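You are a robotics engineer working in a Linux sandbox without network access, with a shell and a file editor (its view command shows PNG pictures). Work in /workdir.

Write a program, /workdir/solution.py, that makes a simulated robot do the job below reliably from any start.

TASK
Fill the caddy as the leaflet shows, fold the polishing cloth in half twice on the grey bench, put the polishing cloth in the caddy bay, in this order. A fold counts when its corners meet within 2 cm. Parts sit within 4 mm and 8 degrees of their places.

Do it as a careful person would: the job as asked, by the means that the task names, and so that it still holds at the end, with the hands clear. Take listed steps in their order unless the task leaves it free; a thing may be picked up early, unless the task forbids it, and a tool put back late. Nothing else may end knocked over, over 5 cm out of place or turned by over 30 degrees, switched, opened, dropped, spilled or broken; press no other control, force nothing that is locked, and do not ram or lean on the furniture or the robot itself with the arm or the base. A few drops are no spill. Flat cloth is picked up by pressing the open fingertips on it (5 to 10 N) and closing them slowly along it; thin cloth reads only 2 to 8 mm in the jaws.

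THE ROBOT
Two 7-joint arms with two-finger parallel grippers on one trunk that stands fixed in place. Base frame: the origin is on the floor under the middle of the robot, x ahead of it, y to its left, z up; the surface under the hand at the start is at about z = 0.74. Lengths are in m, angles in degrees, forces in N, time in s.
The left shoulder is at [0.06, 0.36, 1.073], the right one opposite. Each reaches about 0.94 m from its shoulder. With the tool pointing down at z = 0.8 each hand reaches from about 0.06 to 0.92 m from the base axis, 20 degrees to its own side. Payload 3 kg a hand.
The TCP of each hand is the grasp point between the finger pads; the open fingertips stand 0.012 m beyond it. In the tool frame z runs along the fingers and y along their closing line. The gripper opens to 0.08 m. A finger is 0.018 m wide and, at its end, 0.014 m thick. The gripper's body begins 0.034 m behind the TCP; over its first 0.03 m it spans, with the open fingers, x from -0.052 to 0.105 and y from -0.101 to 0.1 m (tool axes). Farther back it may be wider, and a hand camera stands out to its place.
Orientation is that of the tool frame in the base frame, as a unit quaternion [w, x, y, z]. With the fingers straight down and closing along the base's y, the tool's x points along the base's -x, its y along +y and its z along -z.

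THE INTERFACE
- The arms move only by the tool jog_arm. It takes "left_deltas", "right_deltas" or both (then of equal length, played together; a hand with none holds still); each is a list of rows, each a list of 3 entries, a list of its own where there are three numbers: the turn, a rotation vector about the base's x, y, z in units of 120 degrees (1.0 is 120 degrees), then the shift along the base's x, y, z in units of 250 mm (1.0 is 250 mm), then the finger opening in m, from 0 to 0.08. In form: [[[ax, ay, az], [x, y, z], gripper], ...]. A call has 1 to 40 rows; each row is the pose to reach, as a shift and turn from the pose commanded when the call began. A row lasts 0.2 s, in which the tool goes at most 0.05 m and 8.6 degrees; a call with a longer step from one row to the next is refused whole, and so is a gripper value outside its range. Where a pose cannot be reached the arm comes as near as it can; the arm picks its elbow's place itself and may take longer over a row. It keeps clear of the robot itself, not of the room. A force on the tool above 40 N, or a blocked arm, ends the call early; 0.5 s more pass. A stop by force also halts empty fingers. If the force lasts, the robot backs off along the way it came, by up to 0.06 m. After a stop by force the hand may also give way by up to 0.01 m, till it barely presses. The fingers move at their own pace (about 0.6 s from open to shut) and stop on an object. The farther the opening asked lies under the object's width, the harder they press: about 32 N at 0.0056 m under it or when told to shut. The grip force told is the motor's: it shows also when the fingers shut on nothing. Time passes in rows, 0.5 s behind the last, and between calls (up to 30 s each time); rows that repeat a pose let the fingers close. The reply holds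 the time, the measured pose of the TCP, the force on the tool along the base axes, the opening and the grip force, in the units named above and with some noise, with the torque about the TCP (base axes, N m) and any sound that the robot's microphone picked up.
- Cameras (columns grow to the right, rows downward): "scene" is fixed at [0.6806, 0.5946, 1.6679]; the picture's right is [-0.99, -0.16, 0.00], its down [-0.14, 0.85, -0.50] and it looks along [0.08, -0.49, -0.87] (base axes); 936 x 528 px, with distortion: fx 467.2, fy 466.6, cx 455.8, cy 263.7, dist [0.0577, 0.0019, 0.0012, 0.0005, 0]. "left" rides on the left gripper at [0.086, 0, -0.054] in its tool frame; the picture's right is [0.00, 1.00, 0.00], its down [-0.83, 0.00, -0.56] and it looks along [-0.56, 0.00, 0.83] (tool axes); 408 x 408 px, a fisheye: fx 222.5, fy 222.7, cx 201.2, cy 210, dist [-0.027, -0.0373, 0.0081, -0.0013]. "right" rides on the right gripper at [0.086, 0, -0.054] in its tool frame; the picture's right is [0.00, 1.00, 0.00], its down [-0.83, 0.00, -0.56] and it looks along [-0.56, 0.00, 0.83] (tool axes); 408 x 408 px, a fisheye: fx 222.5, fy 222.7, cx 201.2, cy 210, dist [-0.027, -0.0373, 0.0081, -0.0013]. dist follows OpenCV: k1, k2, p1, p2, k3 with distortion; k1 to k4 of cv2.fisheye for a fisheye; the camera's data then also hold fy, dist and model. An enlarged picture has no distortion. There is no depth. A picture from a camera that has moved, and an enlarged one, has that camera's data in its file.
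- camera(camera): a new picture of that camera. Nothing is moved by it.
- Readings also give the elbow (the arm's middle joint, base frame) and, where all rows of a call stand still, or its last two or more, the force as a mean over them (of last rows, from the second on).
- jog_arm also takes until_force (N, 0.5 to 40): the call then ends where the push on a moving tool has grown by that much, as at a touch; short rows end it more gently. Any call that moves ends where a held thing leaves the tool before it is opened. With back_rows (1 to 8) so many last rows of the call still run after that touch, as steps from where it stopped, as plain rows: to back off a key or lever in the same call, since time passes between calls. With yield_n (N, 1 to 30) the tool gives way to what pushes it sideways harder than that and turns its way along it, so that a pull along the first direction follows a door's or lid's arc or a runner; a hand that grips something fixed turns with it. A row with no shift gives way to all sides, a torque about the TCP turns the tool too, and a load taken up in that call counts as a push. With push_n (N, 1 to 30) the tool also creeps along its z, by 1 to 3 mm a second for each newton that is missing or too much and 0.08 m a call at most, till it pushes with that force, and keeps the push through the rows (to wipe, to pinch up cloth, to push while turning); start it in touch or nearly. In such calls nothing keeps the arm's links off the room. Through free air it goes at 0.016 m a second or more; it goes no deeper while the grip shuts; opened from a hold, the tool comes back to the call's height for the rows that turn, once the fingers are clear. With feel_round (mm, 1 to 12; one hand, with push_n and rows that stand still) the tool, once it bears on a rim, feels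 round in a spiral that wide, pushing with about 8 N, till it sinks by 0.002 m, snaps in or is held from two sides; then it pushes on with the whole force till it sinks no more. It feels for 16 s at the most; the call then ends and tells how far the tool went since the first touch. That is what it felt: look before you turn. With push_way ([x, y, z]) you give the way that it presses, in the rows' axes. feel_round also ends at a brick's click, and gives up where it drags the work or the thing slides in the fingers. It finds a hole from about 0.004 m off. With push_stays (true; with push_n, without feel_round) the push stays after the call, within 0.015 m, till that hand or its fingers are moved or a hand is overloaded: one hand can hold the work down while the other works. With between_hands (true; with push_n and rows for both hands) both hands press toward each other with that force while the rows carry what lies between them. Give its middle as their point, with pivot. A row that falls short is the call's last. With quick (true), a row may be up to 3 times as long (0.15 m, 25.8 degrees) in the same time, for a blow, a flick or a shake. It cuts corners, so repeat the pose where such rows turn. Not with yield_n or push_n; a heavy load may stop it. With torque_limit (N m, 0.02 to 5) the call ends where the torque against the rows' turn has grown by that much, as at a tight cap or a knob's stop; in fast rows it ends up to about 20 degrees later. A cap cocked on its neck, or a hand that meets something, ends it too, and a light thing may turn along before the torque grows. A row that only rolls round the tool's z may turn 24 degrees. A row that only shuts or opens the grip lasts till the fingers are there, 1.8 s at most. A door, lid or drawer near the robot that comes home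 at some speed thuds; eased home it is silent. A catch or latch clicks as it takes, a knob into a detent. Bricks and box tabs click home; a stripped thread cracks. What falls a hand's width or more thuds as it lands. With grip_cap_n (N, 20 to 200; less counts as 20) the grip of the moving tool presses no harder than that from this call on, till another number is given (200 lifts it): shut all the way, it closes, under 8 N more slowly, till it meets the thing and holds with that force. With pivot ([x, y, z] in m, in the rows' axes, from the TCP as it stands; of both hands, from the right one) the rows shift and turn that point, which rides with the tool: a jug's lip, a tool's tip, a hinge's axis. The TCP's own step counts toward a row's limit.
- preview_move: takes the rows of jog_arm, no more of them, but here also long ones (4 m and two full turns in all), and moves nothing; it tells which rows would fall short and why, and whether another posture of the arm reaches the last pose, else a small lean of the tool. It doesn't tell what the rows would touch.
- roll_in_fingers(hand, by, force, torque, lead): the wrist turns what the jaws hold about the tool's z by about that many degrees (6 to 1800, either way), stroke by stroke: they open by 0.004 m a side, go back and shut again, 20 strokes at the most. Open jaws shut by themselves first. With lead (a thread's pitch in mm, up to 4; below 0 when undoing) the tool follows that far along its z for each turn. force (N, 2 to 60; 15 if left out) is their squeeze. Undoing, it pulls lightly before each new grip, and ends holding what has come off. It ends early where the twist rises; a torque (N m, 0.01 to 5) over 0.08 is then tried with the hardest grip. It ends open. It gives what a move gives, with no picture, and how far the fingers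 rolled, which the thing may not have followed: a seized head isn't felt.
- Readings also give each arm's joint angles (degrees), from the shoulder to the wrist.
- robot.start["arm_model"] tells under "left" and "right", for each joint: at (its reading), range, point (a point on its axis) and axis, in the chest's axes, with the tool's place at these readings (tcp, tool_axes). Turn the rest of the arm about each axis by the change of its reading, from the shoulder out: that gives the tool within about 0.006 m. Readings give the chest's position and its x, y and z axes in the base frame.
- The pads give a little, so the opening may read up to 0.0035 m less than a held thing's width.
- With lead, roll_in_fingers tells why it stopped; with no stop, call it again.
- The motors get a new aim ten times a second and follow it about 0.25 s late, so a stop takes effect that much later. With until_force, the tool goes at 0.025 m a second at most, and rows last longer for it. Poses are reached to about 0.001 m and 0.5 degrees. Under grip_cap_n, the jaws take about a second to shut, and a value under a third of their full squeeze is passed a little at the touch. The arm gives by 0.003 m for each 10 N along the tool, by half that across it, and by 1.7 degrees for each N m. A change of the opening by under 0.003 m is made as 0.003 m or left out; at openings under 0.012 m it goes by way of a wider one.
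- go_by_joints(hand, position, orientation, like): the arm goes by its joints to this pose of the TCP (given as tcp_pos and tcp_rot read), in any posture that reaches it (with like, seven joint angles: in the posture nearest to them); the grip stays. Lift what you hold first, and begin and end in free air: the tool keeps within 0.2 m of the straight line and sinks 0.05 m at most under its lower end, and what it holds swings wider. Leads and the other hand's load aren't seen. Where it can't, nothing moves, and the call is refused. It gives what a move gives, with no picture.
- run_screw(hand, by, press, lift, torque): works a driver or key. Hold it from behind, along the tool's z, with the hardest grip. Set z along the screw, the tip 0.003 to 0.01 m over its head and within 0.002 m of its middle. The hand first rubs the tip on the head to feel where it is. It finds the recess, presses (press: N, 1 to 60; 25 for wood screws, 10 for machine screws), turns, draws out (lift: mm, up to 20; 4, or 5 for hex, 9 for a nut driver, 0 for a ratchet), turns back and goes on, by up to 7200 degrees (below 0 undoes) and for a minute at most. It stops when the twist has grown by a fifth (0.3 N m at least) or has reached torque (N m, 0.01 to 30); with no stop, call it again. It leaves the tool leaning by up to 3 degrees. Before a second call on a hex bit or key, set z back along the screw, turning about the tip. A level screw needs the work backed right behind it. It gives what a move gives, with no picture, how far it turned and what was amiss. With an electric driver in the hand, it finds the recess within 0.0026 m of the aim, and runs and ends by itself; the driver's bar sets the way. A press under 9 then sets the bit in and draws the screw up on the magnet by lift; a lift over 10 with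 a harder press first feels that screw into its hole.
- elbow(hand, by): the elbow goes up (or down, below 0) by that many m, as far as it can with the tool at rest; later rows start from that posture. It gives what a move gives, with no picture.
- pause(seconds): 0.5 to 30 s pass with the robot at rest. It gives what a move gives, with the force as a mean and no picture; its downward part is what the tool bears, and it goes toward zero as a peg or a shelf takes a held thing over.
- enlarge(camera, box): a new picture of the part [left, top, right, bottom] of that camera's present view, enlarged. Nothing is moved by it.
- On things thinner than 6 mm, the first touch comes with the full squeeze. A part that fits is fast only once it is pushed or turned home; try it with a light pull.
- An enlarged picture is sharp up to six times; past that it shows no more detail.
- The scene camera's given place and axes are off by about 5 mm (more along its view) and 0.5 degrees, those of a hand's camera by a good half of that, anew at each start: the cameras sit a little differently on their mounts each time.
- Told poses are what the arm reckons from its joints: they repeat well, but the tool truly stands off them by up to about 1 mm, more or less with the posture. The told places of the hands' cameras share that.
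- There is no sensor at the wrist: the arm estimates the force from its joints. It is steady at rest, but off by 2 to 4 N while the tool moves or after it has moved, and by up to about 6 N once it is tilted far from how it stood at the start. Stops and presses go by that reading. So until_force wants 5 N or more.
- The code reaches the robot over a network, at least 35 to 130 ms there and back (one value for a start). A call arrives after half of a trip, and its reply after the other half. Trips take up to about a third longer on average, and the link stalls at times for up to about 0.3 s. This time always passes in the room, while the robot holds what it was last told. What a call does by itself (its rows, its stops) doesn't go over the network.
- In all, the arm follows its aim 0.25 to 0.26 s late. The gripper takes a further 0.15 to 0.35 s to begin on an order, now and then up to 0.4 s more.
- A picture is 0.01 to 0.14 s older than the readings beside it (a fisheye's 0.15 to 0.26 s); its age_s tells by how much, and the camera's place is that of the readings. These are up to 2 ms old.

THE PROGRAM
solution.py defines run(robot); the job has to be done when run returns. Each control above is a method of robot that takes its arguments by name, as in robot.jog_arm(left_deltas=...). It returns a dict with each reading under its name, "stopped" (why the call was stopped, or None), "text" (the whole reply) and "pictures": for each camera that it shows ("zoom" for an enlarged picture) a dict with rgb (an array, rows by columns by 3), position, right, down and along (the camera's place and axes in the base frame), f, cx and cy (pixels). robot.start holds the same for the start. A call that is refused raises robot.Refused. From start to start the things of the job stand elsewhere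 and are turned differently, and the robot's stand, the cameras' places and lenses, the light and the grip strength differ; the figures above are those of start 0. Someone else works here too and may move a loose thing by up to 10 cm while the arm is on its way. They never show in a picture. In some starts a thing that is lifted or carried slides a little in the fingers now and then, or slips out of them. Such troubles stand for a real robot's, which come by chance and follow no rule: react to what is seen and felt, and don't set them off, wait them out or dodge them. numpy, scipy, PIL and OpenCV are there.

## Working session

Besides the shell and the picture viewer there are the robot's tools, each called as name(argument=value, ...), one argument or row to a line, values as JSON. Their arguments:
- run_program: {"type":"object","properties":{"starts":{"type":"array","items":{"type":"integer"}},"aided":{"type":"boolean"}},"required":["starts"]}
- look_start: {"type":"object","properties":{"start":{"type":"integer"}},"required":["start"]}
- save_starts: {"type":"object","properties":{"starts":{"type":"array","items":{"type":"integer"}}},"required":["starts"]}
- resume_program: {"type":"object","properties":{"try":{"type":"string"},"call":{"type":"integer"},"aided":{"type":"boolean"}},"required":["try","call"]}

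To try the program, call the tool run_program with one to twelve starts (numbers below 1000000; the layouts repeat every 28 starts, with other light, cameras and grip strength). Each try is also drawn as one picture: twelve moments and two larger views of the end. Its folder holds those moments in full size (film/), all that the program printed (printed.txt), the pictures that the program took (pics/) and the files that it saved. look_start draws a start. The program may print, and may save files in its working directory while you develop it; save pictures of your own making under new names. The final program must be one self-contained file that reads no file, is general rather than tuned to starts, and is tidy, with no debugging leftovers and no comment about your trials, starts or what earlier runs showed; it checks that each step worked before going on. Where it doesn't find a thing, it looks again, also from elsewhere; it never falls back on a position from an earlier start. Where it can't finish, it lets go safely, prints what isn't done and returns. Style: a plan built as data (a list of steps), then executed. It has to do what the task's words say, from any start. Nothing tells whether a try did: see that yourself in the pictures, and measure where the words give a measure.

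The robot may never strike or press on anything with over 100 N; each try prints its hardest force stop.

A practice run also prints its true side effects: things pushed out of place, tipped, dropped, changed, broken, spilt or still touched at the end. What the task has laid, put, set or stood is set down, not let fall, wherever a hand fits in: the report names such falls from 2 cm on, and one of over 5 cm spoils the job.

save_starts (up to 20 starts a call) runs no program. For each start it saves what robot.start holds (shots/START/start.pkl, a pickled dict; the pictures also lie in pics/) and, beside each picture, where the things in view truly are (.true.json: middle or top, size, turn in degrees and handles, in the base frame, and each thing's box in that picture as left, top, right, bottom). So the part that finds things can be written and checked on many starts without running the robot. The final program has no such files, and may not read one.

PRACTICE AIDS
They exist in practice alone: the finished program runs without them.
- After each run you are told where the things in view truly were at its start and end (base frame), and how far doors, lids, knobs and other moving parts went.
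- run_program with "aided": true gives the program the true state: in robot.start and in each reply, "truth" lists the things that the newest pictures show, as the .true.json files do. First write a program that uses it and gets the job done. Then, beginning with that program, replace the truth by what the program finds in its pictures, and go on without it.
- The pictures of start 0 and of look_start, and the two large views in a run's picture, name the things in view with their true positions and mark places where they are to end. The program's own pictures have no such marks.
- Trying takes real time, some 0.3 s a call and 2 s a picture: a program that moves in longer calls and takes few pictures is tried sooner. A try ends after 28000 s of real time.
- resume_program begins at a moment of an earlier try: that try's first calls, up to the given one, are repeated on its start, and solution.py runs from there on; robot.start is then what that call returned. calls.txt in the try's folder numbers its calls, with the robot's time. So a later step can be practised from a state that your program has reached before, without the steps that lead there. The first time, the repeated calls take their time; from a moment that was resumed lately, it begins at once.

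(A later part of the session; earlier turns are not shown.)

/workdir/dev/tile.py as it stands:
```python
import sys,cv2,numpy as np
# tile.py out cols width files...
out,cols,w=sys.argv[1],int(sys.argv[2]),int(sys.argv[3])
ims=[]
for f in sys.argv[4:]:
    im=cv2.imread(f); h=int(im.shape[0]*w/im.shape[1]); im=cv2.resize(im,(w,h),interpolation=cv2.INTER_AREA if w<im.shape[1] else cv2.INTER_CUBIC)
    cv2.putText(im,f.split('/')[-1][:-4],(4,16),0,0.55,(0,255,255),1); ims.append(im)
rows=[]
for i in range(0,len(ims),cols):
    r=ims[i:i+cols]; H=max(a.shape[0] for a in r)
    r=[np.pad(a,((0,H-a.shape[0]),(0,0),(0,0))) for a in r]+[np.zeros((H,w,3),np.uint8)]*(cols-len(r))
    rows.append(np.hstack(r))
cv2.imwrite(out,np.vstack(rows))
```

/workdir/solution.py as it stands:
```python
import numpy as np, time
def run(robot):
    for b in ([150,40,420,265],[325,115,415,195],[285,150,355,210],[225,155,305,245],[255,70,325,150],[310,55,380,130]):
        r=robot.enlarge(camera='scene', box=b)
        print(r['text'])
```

View /workdir/out/a.png

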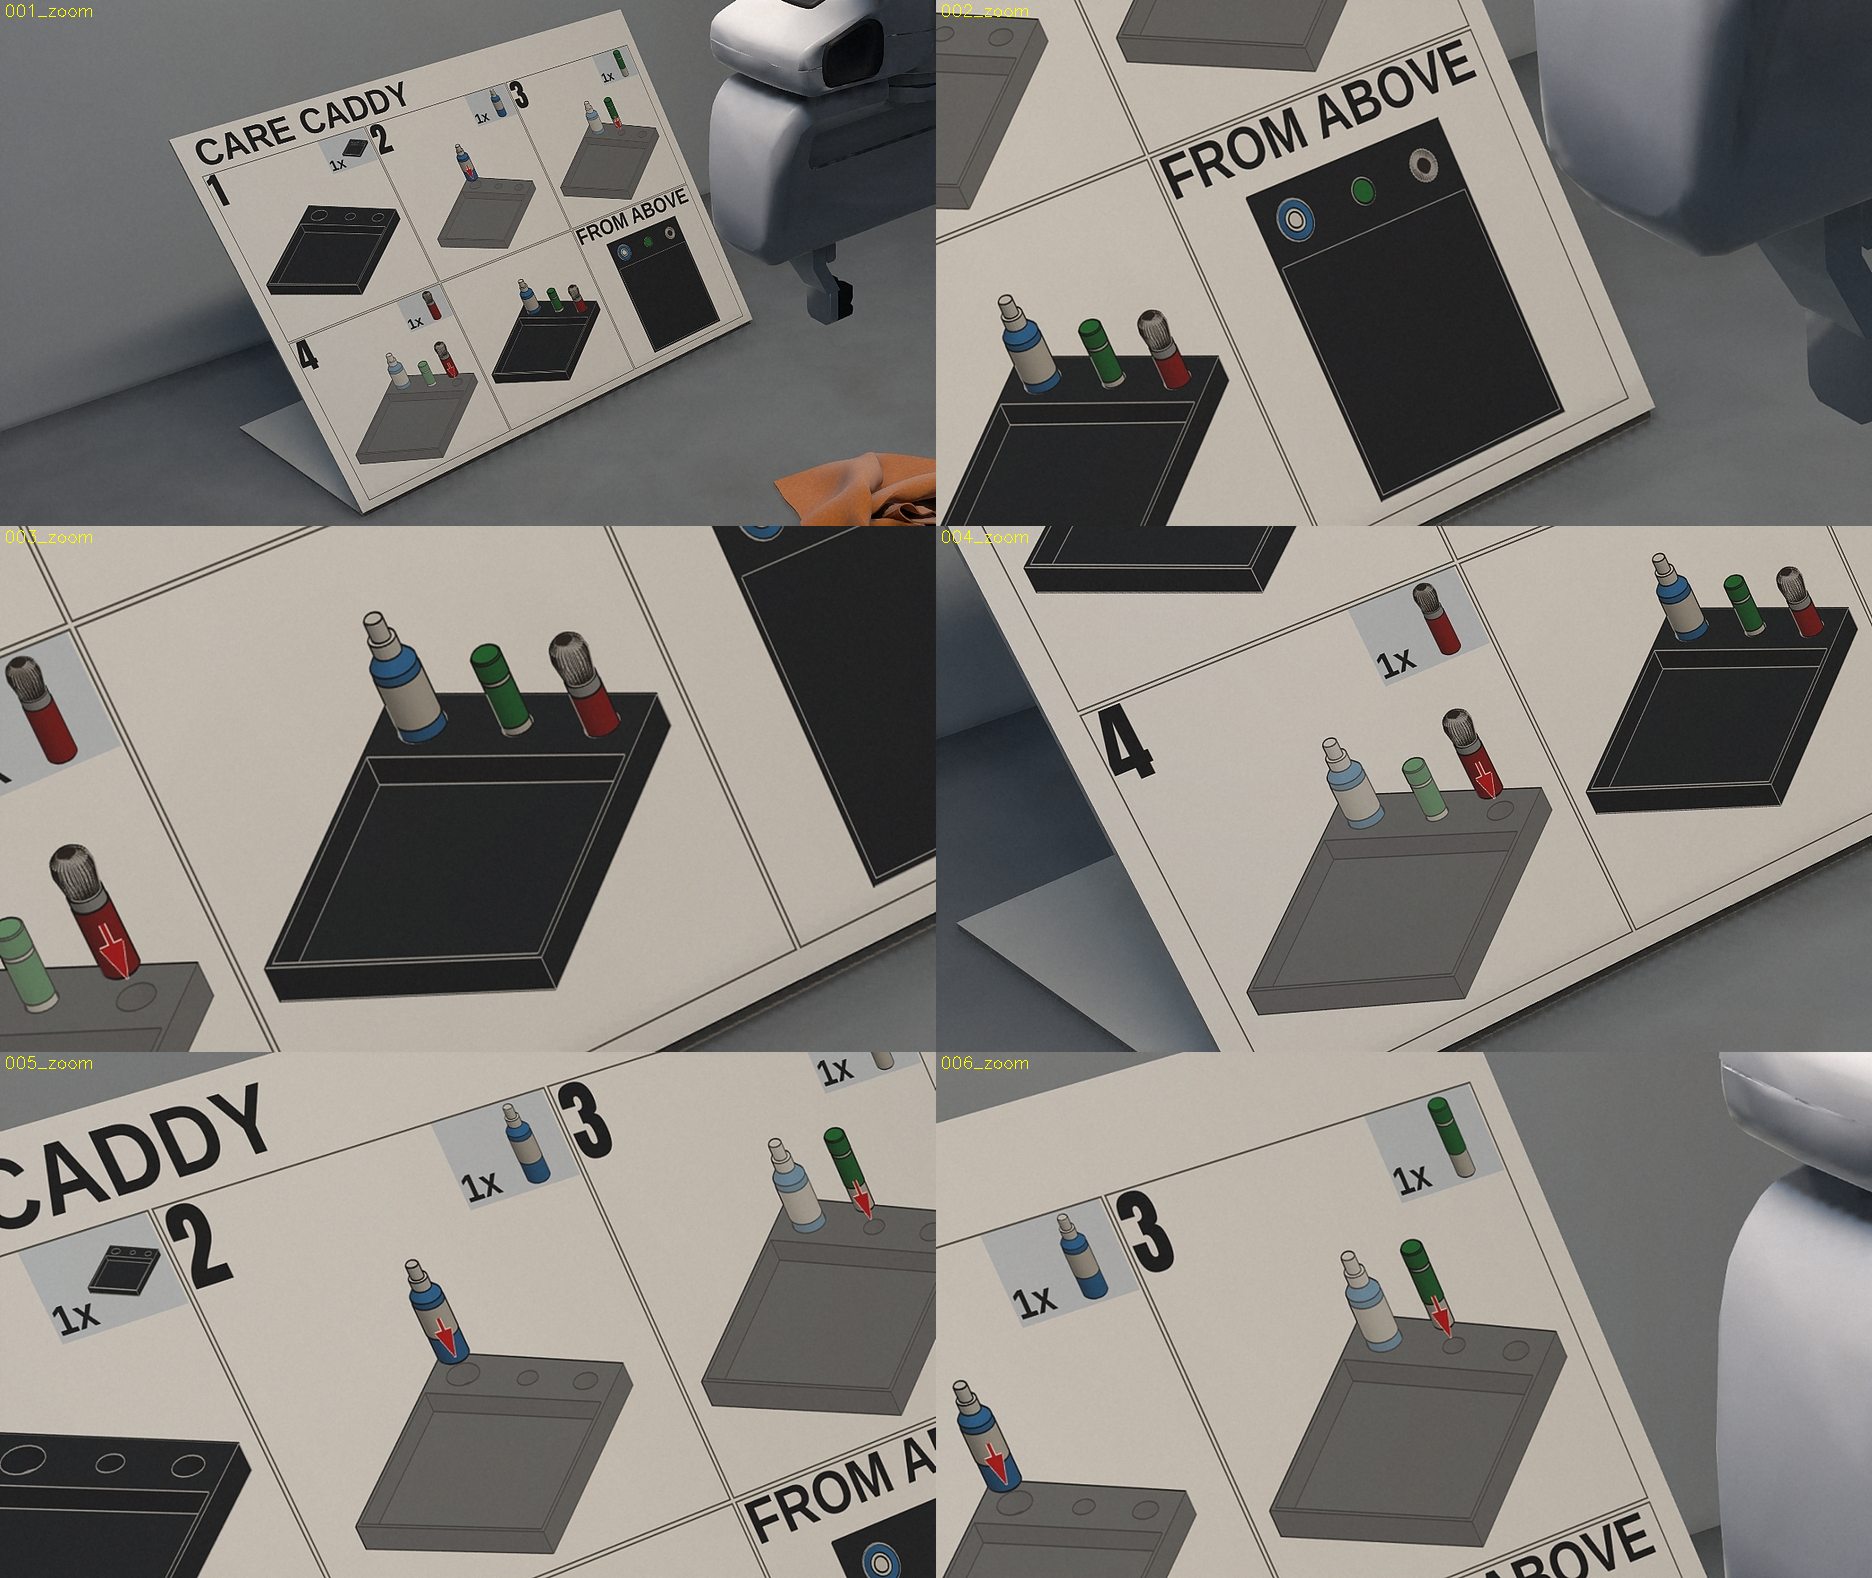

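```bash
cd /workdir; cat > dev/lib.py <<'E'
import time, pickle
import cv2
import numpy as np
from scipy.spatial.transform import Rotation as Rot

Z0 = 0.74
DOWN = np.diag([-1.0, 1.0, -1.0])
SHOULDER = {"left": np.array([0.06, 0.36, 1.073]), "right": np.array([0.06, -0.36, 1.073])}
def unit(v):
    v = np.asarray(v, float); return v / max(np.linalg.norm(v), 1e-9)
def heading(a): return np.array([np.cos(np.radians(a)), np.sin(np.radians(a))])
def angle_of(v): return np.degrees(np.arctan2(v[1], v[0]))
def wrap(a): return (a + 180) % 360 - 180
def at(xy, z): return np.array([xy[0], xy[1], z], float)

class Pose:
    def __init__(s, p, yaw=0.0, lean=(0, 0), grip=0.08):
        s.p = np.array(p, float); s.yaw = float(yaw); s.lean = np.array(lean, float); s.grip = float(grip)
    def but(s, **k):
        d = dict(p=s.p, yaw=s.yaw, lean=s.lean, grip=s.grip); d.update(k); return Pose(**d)
    def shifted(s, d): return s.but(p=s.p + np.asarray(d, float))
    def up(s, dz): return s.shifted([0, 0, dz])
    @property
    def R(s):
        return (Rot.from_rotvec([s.lean[1], -s.lean[0], 0], degrees=True) * Rot.from_euler("z", s.yaw, degrees=True)).as_matrix() @ DOWN
    def toward(s, o, t):
        return Pose(s.p + (o.p - s.p) * t, s.yaw + (o.yaw - s.yaw) * t, s.lean + (o.lean - s.lean) * t, o.grip)
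    def __repr__(s): return f"Pose({s.p.round(4).tolist()}, {s.yaw:.1f}, {s.lean.round(1).tolist()}, {s.grip:.3f})"

def pose_from(p, quat, yaw_near, grip):
    R = Rot.from_quat(np.roll(quat, -1)).as_matrix()
    z = R[:, 2]
    lean = unit(z[:2]) * np.degrees(np.arccos(np.clip(-z[2], -1, 1)))
    M = Rot.from_rotvec([lean[1], -lean[0], 0], degrees=True).as_matrix().T @ R @ DOWN.T
    yaw = np.degrees(np.arctan2(M[1, 0], M[0, 0]))
    return Pose(p, yaw_near + wrap(yaw - yaw_near), lean, grip)

def stretch(hand, pose):
    z = pose.R[:, 2]; w = pose.p - 0.207 * z; d = SHOULDER[hand] - w
    return np.linalg.norm(d - 0.088 * unit(d - z * (d @ z)))

class Rig:
    def __init__(s, robot):
        s.robot = robot; s.last = robot.start; s.pose = {}; s.verbose = True
        for h in SHOULDER:
            az = angle_of(np.array(s.last[h + "_tcp_pos"]) - SHOULDER[h]); q7 = s.last[h + "_joint angles"][6]
            s.pose[h] = pose_from(s.last[h + "_tcp_pos"], s.last[h + "_tcp_rot"], az + (q7 if h == "left" else -q7), 0.08 if s.last[h + "_grip_width"] > 0.075 else 0.0 if s.last[h+"_gripper_force"]>3 else s.last[h+"_grip_width"])
    def measured(s, h):
        return pose_from(s.last[h + "_tcp_pos"], s.last[h + "_tcp_rot"], s.pose[h].yaw, s.pose[h].grip)
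    def play(s, rows, **kw):
        n = len(next(iter(rows.values()))); i = 0
        while i < n:
            j = i + 1
            while j < min(n, i + 40) and all(abs(r[j].yaw - s.pose[h].yaw) < 150 for h, r in rows.items()): j += 1
            args = {}
            for h, r in rows.items():
                b = s.pose[h]
                args[h + "_deltas"] = [[(Rot.from_matrix(q.R @ b.R.T).as_rotvec(degrees=True) / 120).tolist(), ((q.p - b.p) / 0.25).tolist(), float(q.grip)] for q in r[i:j]]
            t0=time.time()
            s.last = s.robot.jog_arm(**args, **kw)
            off = False
            for h, r in rows.items():
                s.pose[h] = r[j - 1]
                m = s.measured(h)
                if s.last["stopped"] or "push_n" in kw or np.linalg.norm(m.p - s.pose[h].p) > 0.005:
                    if not s.last["stopped"] and "push_n" not in kw: print("   OFF", h, (m.p - s.pose[h].p).round(4))
                    s.pose[h] = m; off = True
            if s.verbose:
                extra = [l for l in s.last["text"].split("\n") if not l.startswith(("t:", "left_", "right_", "chest", "left joints", "right joints"))]
                print(f"  t={s.last['t']} real {time.time()-t0:.1f} rows {j-i}", kw or "", " | ".join(f"{h[0]} {s.last[h+'_tcp_pos']} F{s.last[h+'_force']} w{s.last[h+'_grip_width']} g{s.last[h+'_gripper_force']}" for h in rows), s.last["stopped"] or "", extra or "")
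            if s.last["stopped"]: return False
            i = j
        return True
    def move(s, step=0.04, turn=8.0, **kw):
        paths = {h: kw.pop(h) for h in SHOULDER if h in kw}
        paths = {h: p if isinstance(p, list) else [p] for h, p in paths.items()}
        rows = {h: [] for h in paths}; cur = {h: s.pose[h] for h in paths}
        for k in range(max(map(len, paths.values()))):
            goal = {h: p[min(k, len(p) - 1)] for h, p in paths.items()}
            n = max(1, *[int(np.ceil(max(np.linalg.norm(goal[h].p - cur[h].p) / step, (abs(goal[h].yaw - cur[h].yaw) + np.linalg.norm(goal[h].lean - cur[h].lean)) / turn) - 1e-6)) for h in paths])
            for h in paths: rows[h] += [cur[h].toward(goal[h], (i + 1) / n) for i in range(n)]
            cur = goal
        return s.play(rows, **kw)
    def look(s, cam):
        r = s.robot.camera(camera=cam); s.truth = r.get("truth"); return r["pictures"][cam]
    def zoom(s, cam, box):
        r = s.robot.enlarge(camera=cam, box=[int(b) for b in box]); s.truth = r.get("truth"); return r["pictures"]["zoom"]
    def thing(s, name):
        return next((t for t in (s.truth or []) if t["name"] == name), None)

def project(pic, P):
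    d = np.asarray(P, float) - pic["position"]
    x, y, z = d @ pic["right"], d @ pic["down"], d @ pic["along"]
    if pic.get("model") == "fisheye":
        r = np.maximum(np.hypot(x, y), 1e-9); th = np.arctan2(r, z); k = pic["dist"]
        th = np.minimum(th, 1.3); t2 = th * th
        g = th * (1 + t2 * (k[0] + t2 * (k[1] + t2 * (k[2] + t2 * k[3])))) / r
        u, v = x * g, y * g
    else:
        z = np.maximum(z, 1e-3); u, v = x / z, y / z
        if "dist" in pic:
            k1, k2, p1, p2, k3 = pic["dist"]; r2 = u * u + v * v; g = 1 + r2 * (k1 + r2 * (k2 + r2 * k3))
            u, v = u * g + 2 * p1 * u * v + p2 * (r2 + 2 * u * u), v * g + p1 * (r2 + 2 * v * v) + 2 * p2 * u * v
    return np.stack([pic["f"] * u + pic["cx"], pic.get("fy", pic["f"]) * v + pic["cy"]], -1)

def zoom_on(rig, centre, half):
    pic = rig.robot.start["pictures"]["scene"] if "scene" in rig.robot.start.get("pictures", {}) else None
    if pic is None:
        if not hasattr(rig, "scene"): rig.scene = rig.look("scene")
        pic = rig.scene
    c = np.array(centre); h = np.array(half) * np.ones(3)
    uv = project(pic, [c + h * [a, b, d] for a in (-1, 1) for b in (-1, 1) for d in (-1, 1)])
    lo, hi = np.maximum(uv.min(0), 0), np.minimum(uv.max(0), [936, 528])
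    return rig.zoom("scene", [*lo, *hi])

def show_cloth(rig, tag=""):
    c = rig.thing("polishing cloth")
    if c is None: print(tag, "no cloth truth"); return None
    oc = np.array(c["own_corners"])
    print(tag, "CLOTH", {k: v for k, v in c.items() if k not in ("name", "corners")}, "sides", np.linalg.norm(oc - np.roll(oc, -1, 0), axis=1).round(3))
    return oc
E
cat > dev/mk.sh <<'E'
#!/bin/bash
cat /workdir/dev/lib.py "$@" > /workdir/solution.py; python3 -c "import ast;ast.parse(open('/workdir/solution.py').read())"
E
chmod +x dev/mk.sh
cat > dev/e1.py <<'E'

def run(robot):
    rig = Rig(robot); rig.truth = robot.start["truth"]
    oc = show_cloth(rig); c = np.array(rig.thing("polishing cloth")["centre"])
    rig.move(right=Pose([0.45,-0.40,1.05]), left=Pose(at(c[:2]+[-0.0,0],0.90), 0, (-30,0)))
    rig.look("left"); rig.zoom("left",[70,70,340,340])
    rig.move(left=Pose(at(c[:2]+[-0.02,0],0.83), 0, (0,0)))
    rig.look("left"); rig.zoom("left",[70,70,340,340])
    rig.move(left=[Pose(at(c[:2]+[0.0,0.0],0.86), -90, (0,0)),Pose(at(c[:2]+[0.0,0.03],0.83), -90, (0,0))])
    rig.look("left"); rig.zoom("left",[70,70,340,340])
    rig.move(left=[Pose(at(c[:2]+[0.02,0.0],0.84), -180, (0,0))])
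    rig.look("left"); rig.zoom("left",[70,70,340,340])
    cad=np.array(rig.thing("care caddy")["centre"]) if rig.thing("care caddy") else np.array([0.541,0.36,0.75])
    rig.move(left=[Pose(at(cad[:2]+[0.02,0.0],0.92), -180, (30,0))])
    rig.look("left"); rig.zoom("left",[70,70,340,340])
    rig.move(left=[Pose(at(cad[:2]+[0.1,0.0],0.82), -180, (30,0))])
    rig.look("left"); rig.zoom("left",[70,70,340,340])
E
dev/mk.sh dev/e1.py
```

```text
(no output)
```

run_program(
  starts=[17],
  aided=true,
)

```text
start 17: the program ran to its end; ended at 16 s after 18 calls; force stops 0; side effects: none; picture: runs/006_start17/film.png
truly, at the start (base frame, m): care caddy middle [0.539, 0.36, 0.752], turned -89.0 degrees; pocket spray middle [0.538, -0.225, 0.789], turned -90.0 degrees; swab tube middle [0.63, -0.202, 0.776], turned -96.0 degrees; dusting brush middle [0.442, -0.206, 0.781], turned -87.0 degrees; polishing cloth middle [0.541, 0.036, 0.755], its own corners [[0.573, 0.102, 0.746], [0.51, 0.059, 0.741], [0.499, -0.083, 0.741], [0.645, 0.063, 0.741]], 25% lying open; grey bench top [0.738, 0.125, 0.74], turned -90.0 degrees; caddy bay top [0.511, 0.359, 0.744], turned -89.0 degrees
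truly, at the end (base frame, m): care caddy middle [0.539, 0.36, 0.752], turned -89.0 degrees; pocket spray middle [0.538, -0.225, 0.789], turned -90.0 degrees; swab tube middle [0.63, -0.202, 0.776], turned -96.0 degrees; dusting brush middle [0.442, -0.206, 0.781], turned -87.0 degrees; polishing cloth middle [0.541, 0.036, 0.755], its own corners [[0.573, 0.102, 0.746], [0.51, 0.059, 0.741], [0.499, -0.083, 0.741], [0.645, 0.063, 0.741]], 25% lying open; grey bench top [0.738, 0.125, 0.74], turned -90.0 degrees; caddy bay top [0.511, 0.359, 0.744], turned -89.0 degrees; care caddy leaflet middle [0.939, 0.046, 0.873], turned -87.0 degrees
 CLOTH {'centre': [0.541, 0.036, 0.755], 'top_z': 0.792, 'own_corners': [[0.573, 0.102, 0.746], [0.51, 0.059, 0.741], [0.499, -0.083, 0.741], [0.645, 0.063, 0.741]], 'lies_open': 0.25} sides [0.076 0.142 0.206 0.082]
  t=2.7 real 1.9 rows 7  l [0.5414, 0.0371, 0.9006] F[0.8, 0.5, -0.4] w0.08 g0.0 | r [0.45, -0.3993, 1.0503] F[1.4, 0.2, -1.1] w0.08 g0.0  
  t=5.0 real 1.9 rows 4  l [0.5211, 0.0358, 0.8295] F[0.0, -0.5, -0.7] w0.08 g0.0  
  t=8.5 real 2.4 rows 14  l [0.5406, 0.0656, 0.8296] F[1.7, -0.2, 0.1] w0.08 g0.0  
  t=11.6 real 2.1 rows 12  l [0.5611, 0.0355, 0.8396] F[1.6, -0.1, 0.3] w0.08 g0.0  
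  t=14.2 real 2.1 rows 9  l [0.5586, 0.3599, 0.92] F[2.4, 0.5, 0.5] w0.08 g0.1  
  t=15.7 real 1.1 rows 4  l [0.6388, 0.3593, 0.8195] F[1.2, -0.7, 0.7] w0.08 g0.0
```

```bash
cd /workdir; python3 dev/tile.py out/a.png 4 480 $(ls runs/006_start17/pics/*.png | grep -v 000_)
```

```text
(no output)
```

View /workdir/out/a.png

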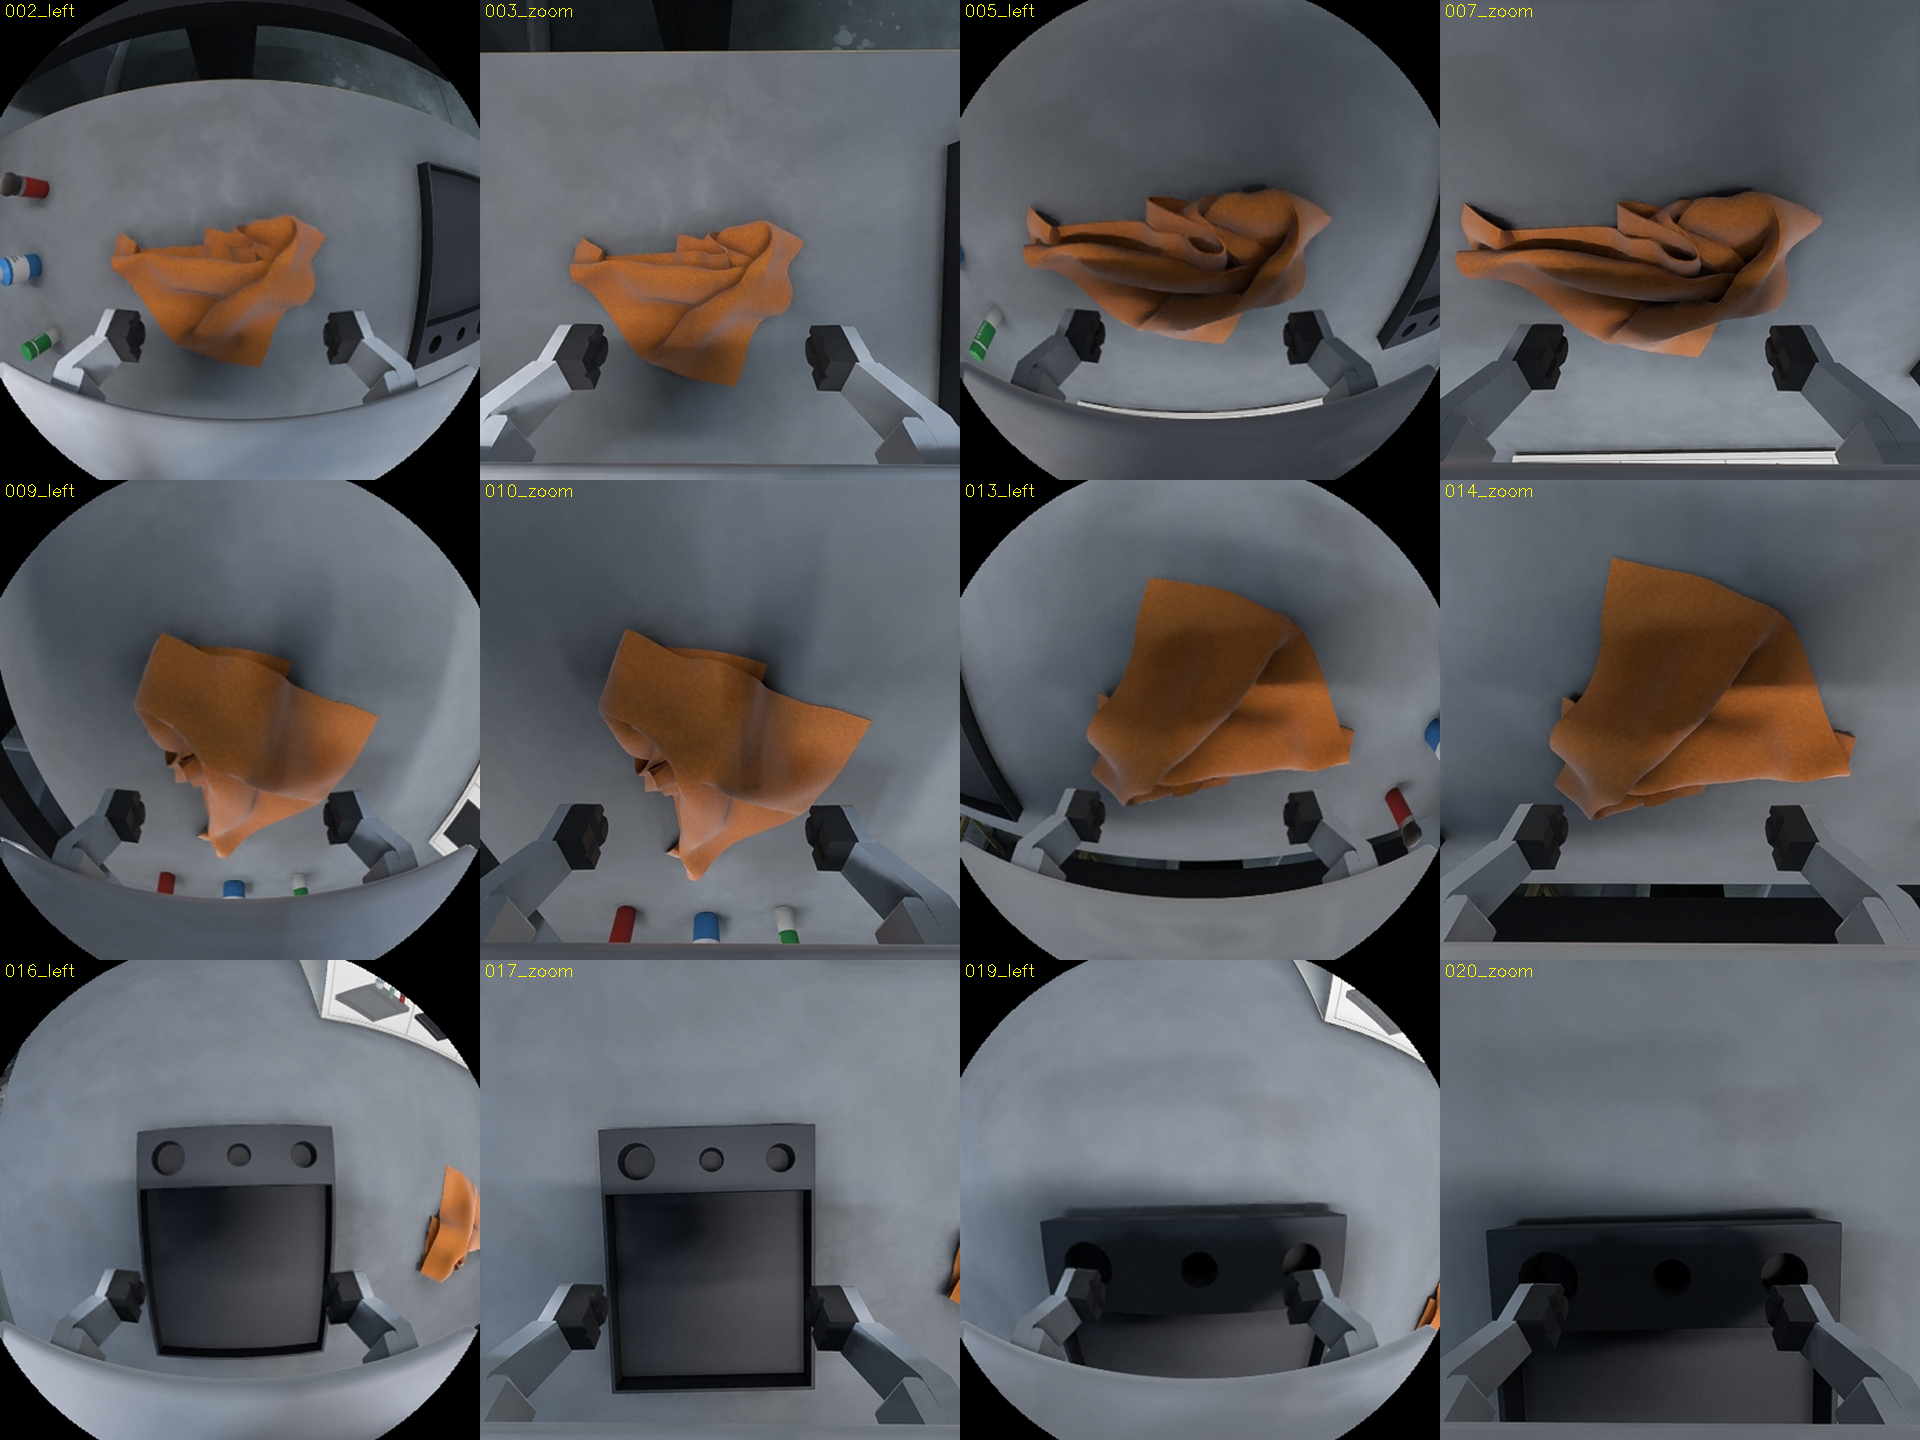

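```bash
cd /workdir; cat > dev/util.py <<'E'
import json,cv2,numpy as np,sys,glob,pickle
sys.path.insert(0,'/workdir/dev')
from lib import project
def load(f):
    f=f[:-4] if f.endswith('.png') else f
    d=json.load(open(f+'.json'))
    d={k:(np.array(v) if isinstance(v,list) else v) for k,v in d.items()}
    d['rgb']=cv2.imread(f+'.png')[:,:,::-1].copy(); return d
def ortho(pic,c,half,z,res=0.001,yaw=0):
    n=int(2*half/res); g=(np.arange(n)-(n-1)/2)*res
    U,V=np.meshgrid(g,g); a=np.radians(yaw)
    X=c[0]+U*np.cos(a)+V*np.sin(a); Y=c[1]+U*np.sin(a)-V*np.cos(a)
    uv=project(pic,np.stack([X,Y,np.full_like(X,z)],-1)).astype(np.float32)
    return cv2.remap(pic['rgb'],uv[...,0],uv[...,1],cv2.INTER_CUBIC)
E
python3 - <<'E'
import sys; sys.path.insert(0,'/workdir/dev')
from util import *
o=[]
for f in ['016_left','017_zoom']:
    p=load('/workdir/runs/006_start17/pics/'+f); print({k:v for k,v in p.items() if k!='rgb'})
    im=ortho(p,(0.539,0.36),0.15,0.764,0.000333,-89)[:,:,::-1].copy()
    im=np.clip(im*1.8,0,255).astype(np.uint8)
    c=449.5;s=3000
    cv2.rectangle(im,(int(c-.1*s),int(c-.128*s)),(int(c+.1*s),int(c+.128*s)),(0,255,0),1)
    o.append(im)
cv2.imwrite('/workdir/out/a.png',np.hstack(o))
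E
```

```text
{'position': array([0.6061, 0.3604, 1.0092]), 'right': array([-3.e-03, -1.e+00,  4.e-04]), 'down': array([-0.9973,  0.003 ,  0.0725]), 'along': array([-7.250e-02, -2.000e-04, -9.973e-01]), 'f': 222.5, 'cx': 201.2, 'cy': 210.0, 'fy': 222.7, 'dist': array([-0.027 , -0.0373,  0.0081, -0.0013]), 'model': 'fisheye', 'age_s': 0.186}
{'position': array([0.6061, 0.3605, 1.009 ]), 'right': array([-2.5e-03, -1.0e+00,  2.0e-04]), 'down': array([-0.9973,  0.0025,  0.0731]), 'along': array([-0.0731, -0.    , -0.9973]), 'f': 226.0, 'cx': 194.8, 'cy': 215.5, 'age_s': 0.156}
```

View /workdir/out/a.png

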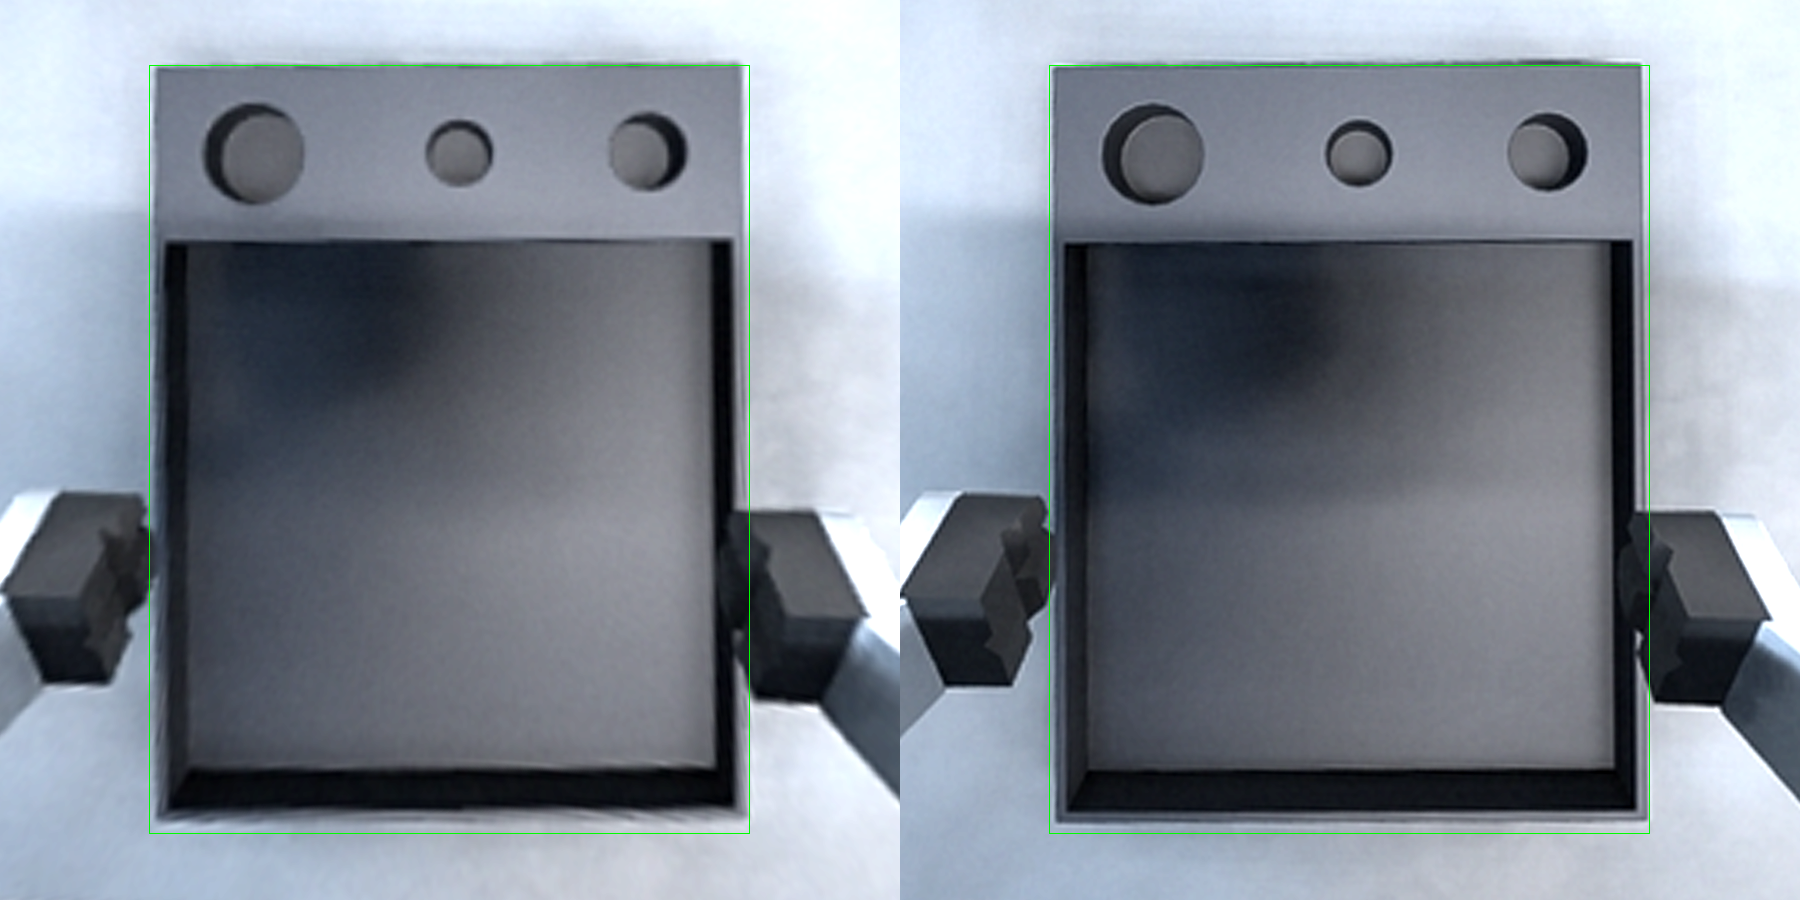

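```bash
cd /workdir; cat > dev/e2.py <<'E'

ITEMS=[("pocket spray",0.066,-0.066),("swab tube",0.064,0.0037),("dusting brush",0.056,0.0677)]
def items(rig):
    T={t["name"]:t for t in rig.robot.start["truth"]}
    front=T["grey bench"]["top"][0]-0.4
    cad=T["care caddy"]; psi=cad["yaw"]
    rig.move(left=Pose([0.45,0.35,0.95]),right=Pose([0.5,-0.3,0.95]))
    for name,h,u in ITEMS:
        p=T[name]["centre"]; relay=np.array([front+0.07,0.0])
        g=Pose(at(p,Z0+h),0,grip=0.06)
        rig.move(right=[g.up(0.1)]); rig.look("right")
        rig.move(right=[g,g])
        rig.move(right=g.but(grip=0.0)); g=g.but(grip=0.0)
        rig.look("right")
        s=g.but(p=at(relay,Z0+h))
        rig.move(right=[g.up(0.1),s.up(0.1),s.up(0.005)])
        rig.move(right=s.up(-0.004),until_force=6,step=0.002)
        rig.move(right=rig.pose["right"].but(grip=0.06))
        rig.move(right=[rig.pose["right"].up(0.08),Pose([0.45,-0.3,0.92])])
        hole=np.array(cad["centre"][:2])+heading(psi)*u+heading(psi+90)*0.0988
        yaw=wrap(psi+180+55)-55
        g=Pose(at(relay,Z0+h),-45,grip=0.06)
        rig.move(left=[g.up(0.1)]); rig.look("left")
        rig.move(left=[g,g]); g=g.but(grip=0.0); rig.move(left=g)
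        s=Pose(at(hole,Z0+h+0.004),yaw,grip=0)
        rig.move(left=[g.up(0.11),s.up(0.11),s.up(0.026)]); rig.look("left"); print(rig.thing(name),hole)
        ok=rig.move(left=s.up(-0.003),until_force=6,step=0.003)
        if rig.pose["left"].p[2]>s.p[2]+0.008:
            rig.play({"left":[rig.pose["left"]]*3},push_n=8,feel_round=4)
            rig.move(left=rig.pose["left"].but(p=at(rig.pose["left"].p,s.p[2]-0.003)),until_force=6,step=0.003)
        rig.move(left=rig.pose["left"].but(grip=0.05))
        rig.move(left=[rig.pose["left"].up(0.1),Pose([0.45,0.35,0.95])])
def run(robot):
    rig=Rig(robot); items(rig); rig.look("scene")
E
dev/mk.sh dev/e2.py
```

```text
(no output)
```

run_program(
  starts=[17],
  aided=true,
)

```text
start 17: the program ran to its end; ended at 140 s after 62 calls; force stops 0; side effects: none; picture: runs/007_start17/film.png
truly, at the start (base frame, m): care caddy middle [0.539, 0.36, 0.752], turned -89.0 degrees; pocket spray middle [0.538, -0.225, 0.789], turned -90.0 degrees; swab tube middle [0.63, -0.202, 0.776], turned -96.0 degrees; dusting brush middle [0.442, -0.206, 0.781], turned -87.0 degrees; polishing cloth middle [0.541, 0.036, 0.755], its own corners [[0.573, 0.102, 0.746], [0.51, 0.059, 0.741], [0.499, -0.083, 0.741], [0.645, 0.063, 0.741]], 25% lying open; grey bench top [0.738, 0.125, 0.74], turned -90.0 degrees; caddy bay top [0.511, 0.359, 0.744], turned -89.0 degrees
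truly, at the end (base frame, m): care caddy middle [0.537, 0.359, 0.752], turned -89.0 degrees; pocket spray middle [0.633, 0.427, 0.793], turned 57.0 degrees; swab tube middle [0.635, 0.356, 0.78], turned 35.0 degrees; dusting brush middle [0.636, 0.293, 0.785], turned 50.0 degrees; polishing cloth middle [0.541, 0.036, 0.755], its own corners [[0.573, 0.102, 0.746], [0.51, 0.059, 0.741], [0.499, -0.083, 0.741], [0.645, 0.063, 0.741]], 25% lying open; grey bench top [0.738, 0.125, 0.74], turned -90.0 degrees; caddy bay top [0.509, 0.359, 0.744], turned -89.0 degrees
 0.7958] F[-0.1, 0.9, 0.5] w0.06 g0.1  
  t=107.1 real 1.5 rows 1  r [0.4417, -0.2073, 0.7958] F[-0.1, 0.8, 0.5] w0.0227 g23.0  
  t=110.2 real 4.3 rows 12  r [0.4079, -0.0004, 0.8011] F[-0.6, 0.6, -0.2] w0.0227 g23.1  
  t=111.7 real 2.5 rows 5 {'until_force': 6} r [0.4083, -0.0014, 0.7957] F[0.8, 0.5, -0.4] w0.0227 g22.8 stopped in row 5 (right hand): the force on the tool changed by as much as was asked; the commanded pose now lies on the row's line, as far along as the tool got ["stopped in row 5 (right hand): the force on the tool changed by as much as was asked; the commanded pose now lies on the row's line, as far along as the tool got"]
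  t=112.9 real 1.0 rows 1  r [0.4083, -0.0014, 0.7957] F[0.8, 0.4, -0.5] w0.0597 g0.1  
  t=116.2 real 2.8 rows 10  r [0.4497, -0.2987, 0.9198] F[0.0, 0.2, -0.3] w0.0798 g0.1  
  t=118.6 real 2.9 rows 9  l [0.407, -0.0019, 0.8955] F[1.7, -0.1, 1.9] w0.06 g0.0  
  t=120.0 real 1.5 rows 4  l [0.4074, -0.0006, 0.7955] F[1.9, 0.5, 1.6] w0.06 g0.2  
  t=121.6 real 1.9 rows 1  l [0.4073, -0.0005, 0.7954] F[1.8, 0.5, 1.5] w0.0225 g23.4  
  t=126.8 real 7.7 rows 23  l [0.639, 0.2934, 0.8265] F[0.9, -0.1, -0.1] w0.0225 g23.5  
{'name': 'dusting brush', 'centre': [0.639, 0.295, 0.812], 'size': [0.027, 0.027, 0.083], 'yaw': 49.0, 'tilt': 0, 'foot_top_z': [0.771, 0.854]} [0.63896648 0.29403461]
  t=128.3 real 2.3 rows 10 {'until_force': 6} l [0.6385, 0.2931, 0.8194] F[2.2, 0.0, 0.1] w0.0225 g23.1 stopped in row 4 (left hand): the force on the tool changed by as much as was asked; the commanded pose now lies on the row's line, as far along as the tool got ["stopped in row 4 (left hand): the force on the tool changed by as much as was asked; the commanded pose now lies on the row's line, as far along as the tool got"]
  t=134.0 real 13.1 rows 3 {'push_n': 8, 'feel_round': 4} l [0.6368, 0.2901, 0.7994] F[2.7, -0.2, -0.3] w0.0225 g22.9 stopped in row 3 (left hand): it sank and bears again, or is held from two sides; the commanded pose is now the measured one ['the left tool went since the first touch: [-0.0018, -0.0025, -0.0197]', 'stopped in row 3 (left hand): it sank and bears again, or is held from two sides; the commanded pose is now the measured one']
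  t=134.8 real 2.4 rows 1 {'until_force': 6} l [0.6369, 0.2902, 0.7993] F[1.4, 0.2, 4.0] w0.0225 g22.4  
  t=136.4 real 2.7 rows 1  l [0.6369, 0.2902, 0.7994] F[3.0, -0.3, -0.4] w0.0495 g0.0  
  t=140.0 real 3.6 rows 15  l [0.4498, 0.3498, 0.9496] F[2.9, 1.0, 0.7] w0.0795 g0.1
```

```bash
cd /workdir; sed -i 's/"right joints"))\]/"right joints", "stopped"))]/; s/s.last\["stopped"\] or "", extra/(s.last["stopped"] or "")[:90], extra/' dev/lib.py; cut -c1-200 runs/007_start17/printed.txt | head -48; tail -3 runs/007_start17/calls.txt; python3 dev/tile.py out/a.png 4 408 $(ls runs/007_start17/pics/*.png | grep -v "000_\|scene")
```

```text
  t=1.6 real 1.3 rows 5  l [0.4494, 0.3498, 0.9496] F[1.9, -0.6, 0.7] w0.08 g0.0 | r [0.4996, -0.3003, 0.95] F[-0.1, 1.1, -0.9] w0.08 g0.0  
  t=2.7 real 0.9 rows 3  r [0.5378, -0.2248, 0.9054] F[1.8, -1.0, -1.3] w0.06 g0.1  
  t=4.2 real 1.1 rows 4  r [0.5373, -0.2251, 0.8063] F[1.0, 1.5, -1.3] w0.06 g0.0  
  t=5.8 real 1.5 rows 1  r [0.5372, -0.225, 0.8063] F[0.7, 1.7, -1.2] w0.0312 g22.8  
  t=9.1 real 3.8 rows 13  r [0.407, 0.0003, 0.811] F[-0.5, 0.0, -1.3] w0.0312 g22.4  
  t=10.8 real 1.7 rows 5 {'until_force': 6} r [0.4081, 0.0006, 0.8064] F[-0.7, -0.2, -1.3] w0.0312 g22.5 stopped in row 5 (right hand): the force on the tool changed by as much as was asked; the comma
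  t=12.0 real 0.9 rows 1  r [0.4081, 0.0006, 0.8064] F[-0.4, -0.2, -1.8] w0.0602 g0.0  
  t=14.5 real 2.6 rows 10  r [0.449, -0.3004, 0.9198] F[0.4, 0.4, -1.2] w0.08 g0.0  
  t=17.7 real 2.2 rows 9  l [0.408, 0.0013, 0.9063] F[0.2, -1.3, 0.3] w0.06 g0.1  
  t=19.9 real 1.6 rows 4  l [0.4084, -0.0, 0.8058] F[1.6, 0.3, -0.2] w0.06 g0.0  
  t=21.6 real 2.0 rows 1  l [0.4084, 0.0001, 0.8057] F[1.6, 0.3, -0.2] w0.0312 g22.7  
  t=26.7 real 7.4 rows 23  l [0.6367, 0.4276, 0.8363] F[0.9, -0.6, -1.1] w0.0312 g22.8  
{'name': 'pocket spray', 'centre': [0.637, 0.429, 0.819], 'size': [0.032, 0.032, 0.098], 'yaw': 46.0, 'tilt': 0, 'foot_top_z': [0.77, 0.868]} [0.63663309 0.42771425]
  t=28.3 real 2.3 rows 10 {'until_force': 6} l [0.6364, 0.4276, 0.8283] F[1.2, -0.4, 1.5] w0.0312 g23.5 stopped in row 5 (left hand): the force on the tool changed by as much as was asked; the command
  t=46.7 real 30.5 rows 3 {'push_n': 8, 'feel_round': 4} l [0.6326, 0.4289, 0.8081] F[0.5, -10.2, 12.4] w0.031 g22.5  ['the left tool went since the first touch: [-0.0037, 0.0017, -0.0015]']
  t=47.4 real 2.0 rows 1 {'until_force': 6} l [0.6327, 0.4288, 0.808] F[0.1, -9.6, 13.9] w0.031 g23.4  
  t=49.4 real 3.3 rows 1  l [0.6327, 0.4288, 0.8081] F[0.9, -2.3, -0.3] w0.05 g0.1  
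   OFF left [-0.0022  0.0036 -0.0053]
  t=53.2 real 3.6 rows 15  l [0.4478, 0.3536, 0.9447] F[4.1, 0.2, 0.0] w0.08 g0.1  
  t=54.9 real 2.7 rows 6  r [0.6294, -0.2024, 0.9037] F[0.8, -0.2, -0.4] w0.06 g0.1  
  t=56.4 real 1.5 rows 4  r [0.6293, -0.2028, 0.8034] F[0.3, 0.5, -1.0] w0.06 g0.0  
  t=57.8 real 1.4 rows 1  r [0.6294, -0.2028, 0.8035] F[0.5, 0.5, -1.0] w0.0205 g23.3  
  t=61.2 real 5.2 rows 14  r [0.407, -0.0006, 0.8087] F[0.0, -0.2, -1.5] w0.0205 g23.3  
  t=63.0 real 2.8 rows 5 {'until_force': 6} r [0.4072, -0.0005, 0.8034] F[0.2, -0.8, -0.2] w0.0205 g23.3 stopped in row 5 (right hand): the force on the tool changed by as much as was asked; the comma
  t=64.1 real 1.1 rows 1  r [0.4072, -0.0005, 0.8034] F[0.3, -0.8, -0.8] w0.0605 g0.1  
  t=67.4 real 3.0 rows 10  r [0.4499, -0.3001, 0.9194] F[1.6, -0.3, -1.3] w0.08 g0.1  
  t=70.0 real 2.9 rows 9  l [0.4077, -0.0006, 0.9036] F[1.5, 0.5, 0.1] w0.06 g0.1  
  t=71.4 real 1.3 rows 4  l [0.4086, -0.0001, 0.8034] F[2.3, -1.4, 2.3] w0.06 g0.1  
  t=72.8 real 1.4 rows 1  l [0.4087, -0.0001, 0.8034] F[2.3, -1.5, 2.3] w0.0205 g23.2  
  t=77.9 real 8.3 rows 23  l [0.639, 0.358, 0.8342] F[3.4, -1.4, 0.1] w0.0205 g23.4  
{'name': 'swab tube', 'centre': [0.639, 0.358, 0.807], 'size': [0.021, 0.021, 0.072], 'yaw': 40.0, 'tilt': 1, 'foot_top_z': [0.771, 0.843]} [0.63784953 0.35802486]
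  t=79.4 real 1.4 rows 10 {'until_force': 6} l [0.6379, 0.3575, 0.8276] F[2.4, -0.9, 0.9] w0.0205 g22.9 stopped in row 4 (left hand): the force on the tool changed by as much as was asked; the command
  t=96.5 real 27.2 rows 3 {'push_n': 8, 'feel_round': 4} l [0.6407, 0.3532, 0.823] F[2.8, 1.6, 6.5] w0.0205 g23.1  ['the left tool went since the first touch: [0.0026, -0.0043, -0.0042]']
  t=97.6 real 2.3 rows 6 {'until_force': 6} l [0.6396, 0.3528, 0.8227] F[0.5, -0.3, 0.2] w0.0205 g23.0 stopped in row 2 (left hand): the force on the tool changed by as much as was asked; the commande
  t=98.8 real 1.7 rows 1  l [0.6396, 0.3528, 0.8226] F[0.8, -0.1, -0.3] w0.0505 g0.0  
  t=102.3 real 3.1 rows 15  l [0.4492, 0.3496, 0.9495] F[3.1, 0.7, -0.9] w0.08 g0.0  
  t=104.3 real 2.3 rows 3  r [0.4417, -0.2072, 0.8956] F[1.4, 0.6, -1.2] w0.06 g0.0  
  t=105.7 real 1.0 rows 4  r [0.4416, -0.2072, 0.7958] F[-0.1, 0.9, 0.5] w0.06 g0.1  
  t=107.1 real 1.5 rows 1  r [0.4417, -0.2073, 0.7958] F[-0.1, 0.8, 0.5] w0.0227 g23.0  
  t=110.2 real 4.3 rows 12  r [0.4079, -0.0004, 0.8011] F[-0.6, 0.6, -0.2] w0.0227 g23.1  
  t=111.7 real 2.5 rows 5 {'until_force': 6} r [0.4083, -0.0014, 0.7957] F[0.8, 0.5, -0.4] w0.0227 g22.8 stopped in row 5 (right hand): the force on the tool changed by as much as was asked; the comma
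  t=112.9 real 1.0 rows 1  r [0.4083, -0.0014, 0.7957] F[0.8, 0.4, -0.5] w0.0597 g0.1  
  t=116.2 real 2.8 rows 10  r [0.4497, -0.2987, 0.9198] F[0.0, 0.2, -0.3] w0.0798 g0.1  
  t=118.6 real 2.9 rows 9  l [0.407, -0.0019, 0.8955] F[1.7, -0.1, 1.9] w0.06 g0.0  
  t=120.0 real 1.5 rows 4  l [0.4074, -0.0006, 0.7955] F[1.9, 0.5, 1.6] w0.06 g0.2  
  t=121.6 real 1.9 rows 1  l [0.4073, -0.0005, 0.7954] F[1.8, 0.5, 1.5] w0.0225 g23.4  
  t=126.8 real 7.7 rows 23  l [0.639, 0.2934, 0.8265] F[0.9, -0.1, -0.1] w0.0225 g23.5  
{'name': 'dusting brush', 'centre': [0.639, 0.295, 0.812], 'size': [0.027, 0.027, 0.083], 'yaw': 49.0, 'tilt': 0, 'foot_top_z': [0.771, 0.854]} [0.63896648 0.29403461]
60 136.4 s jog_arm
61 140.0 s jog_arm
62 140.1 s camera
```

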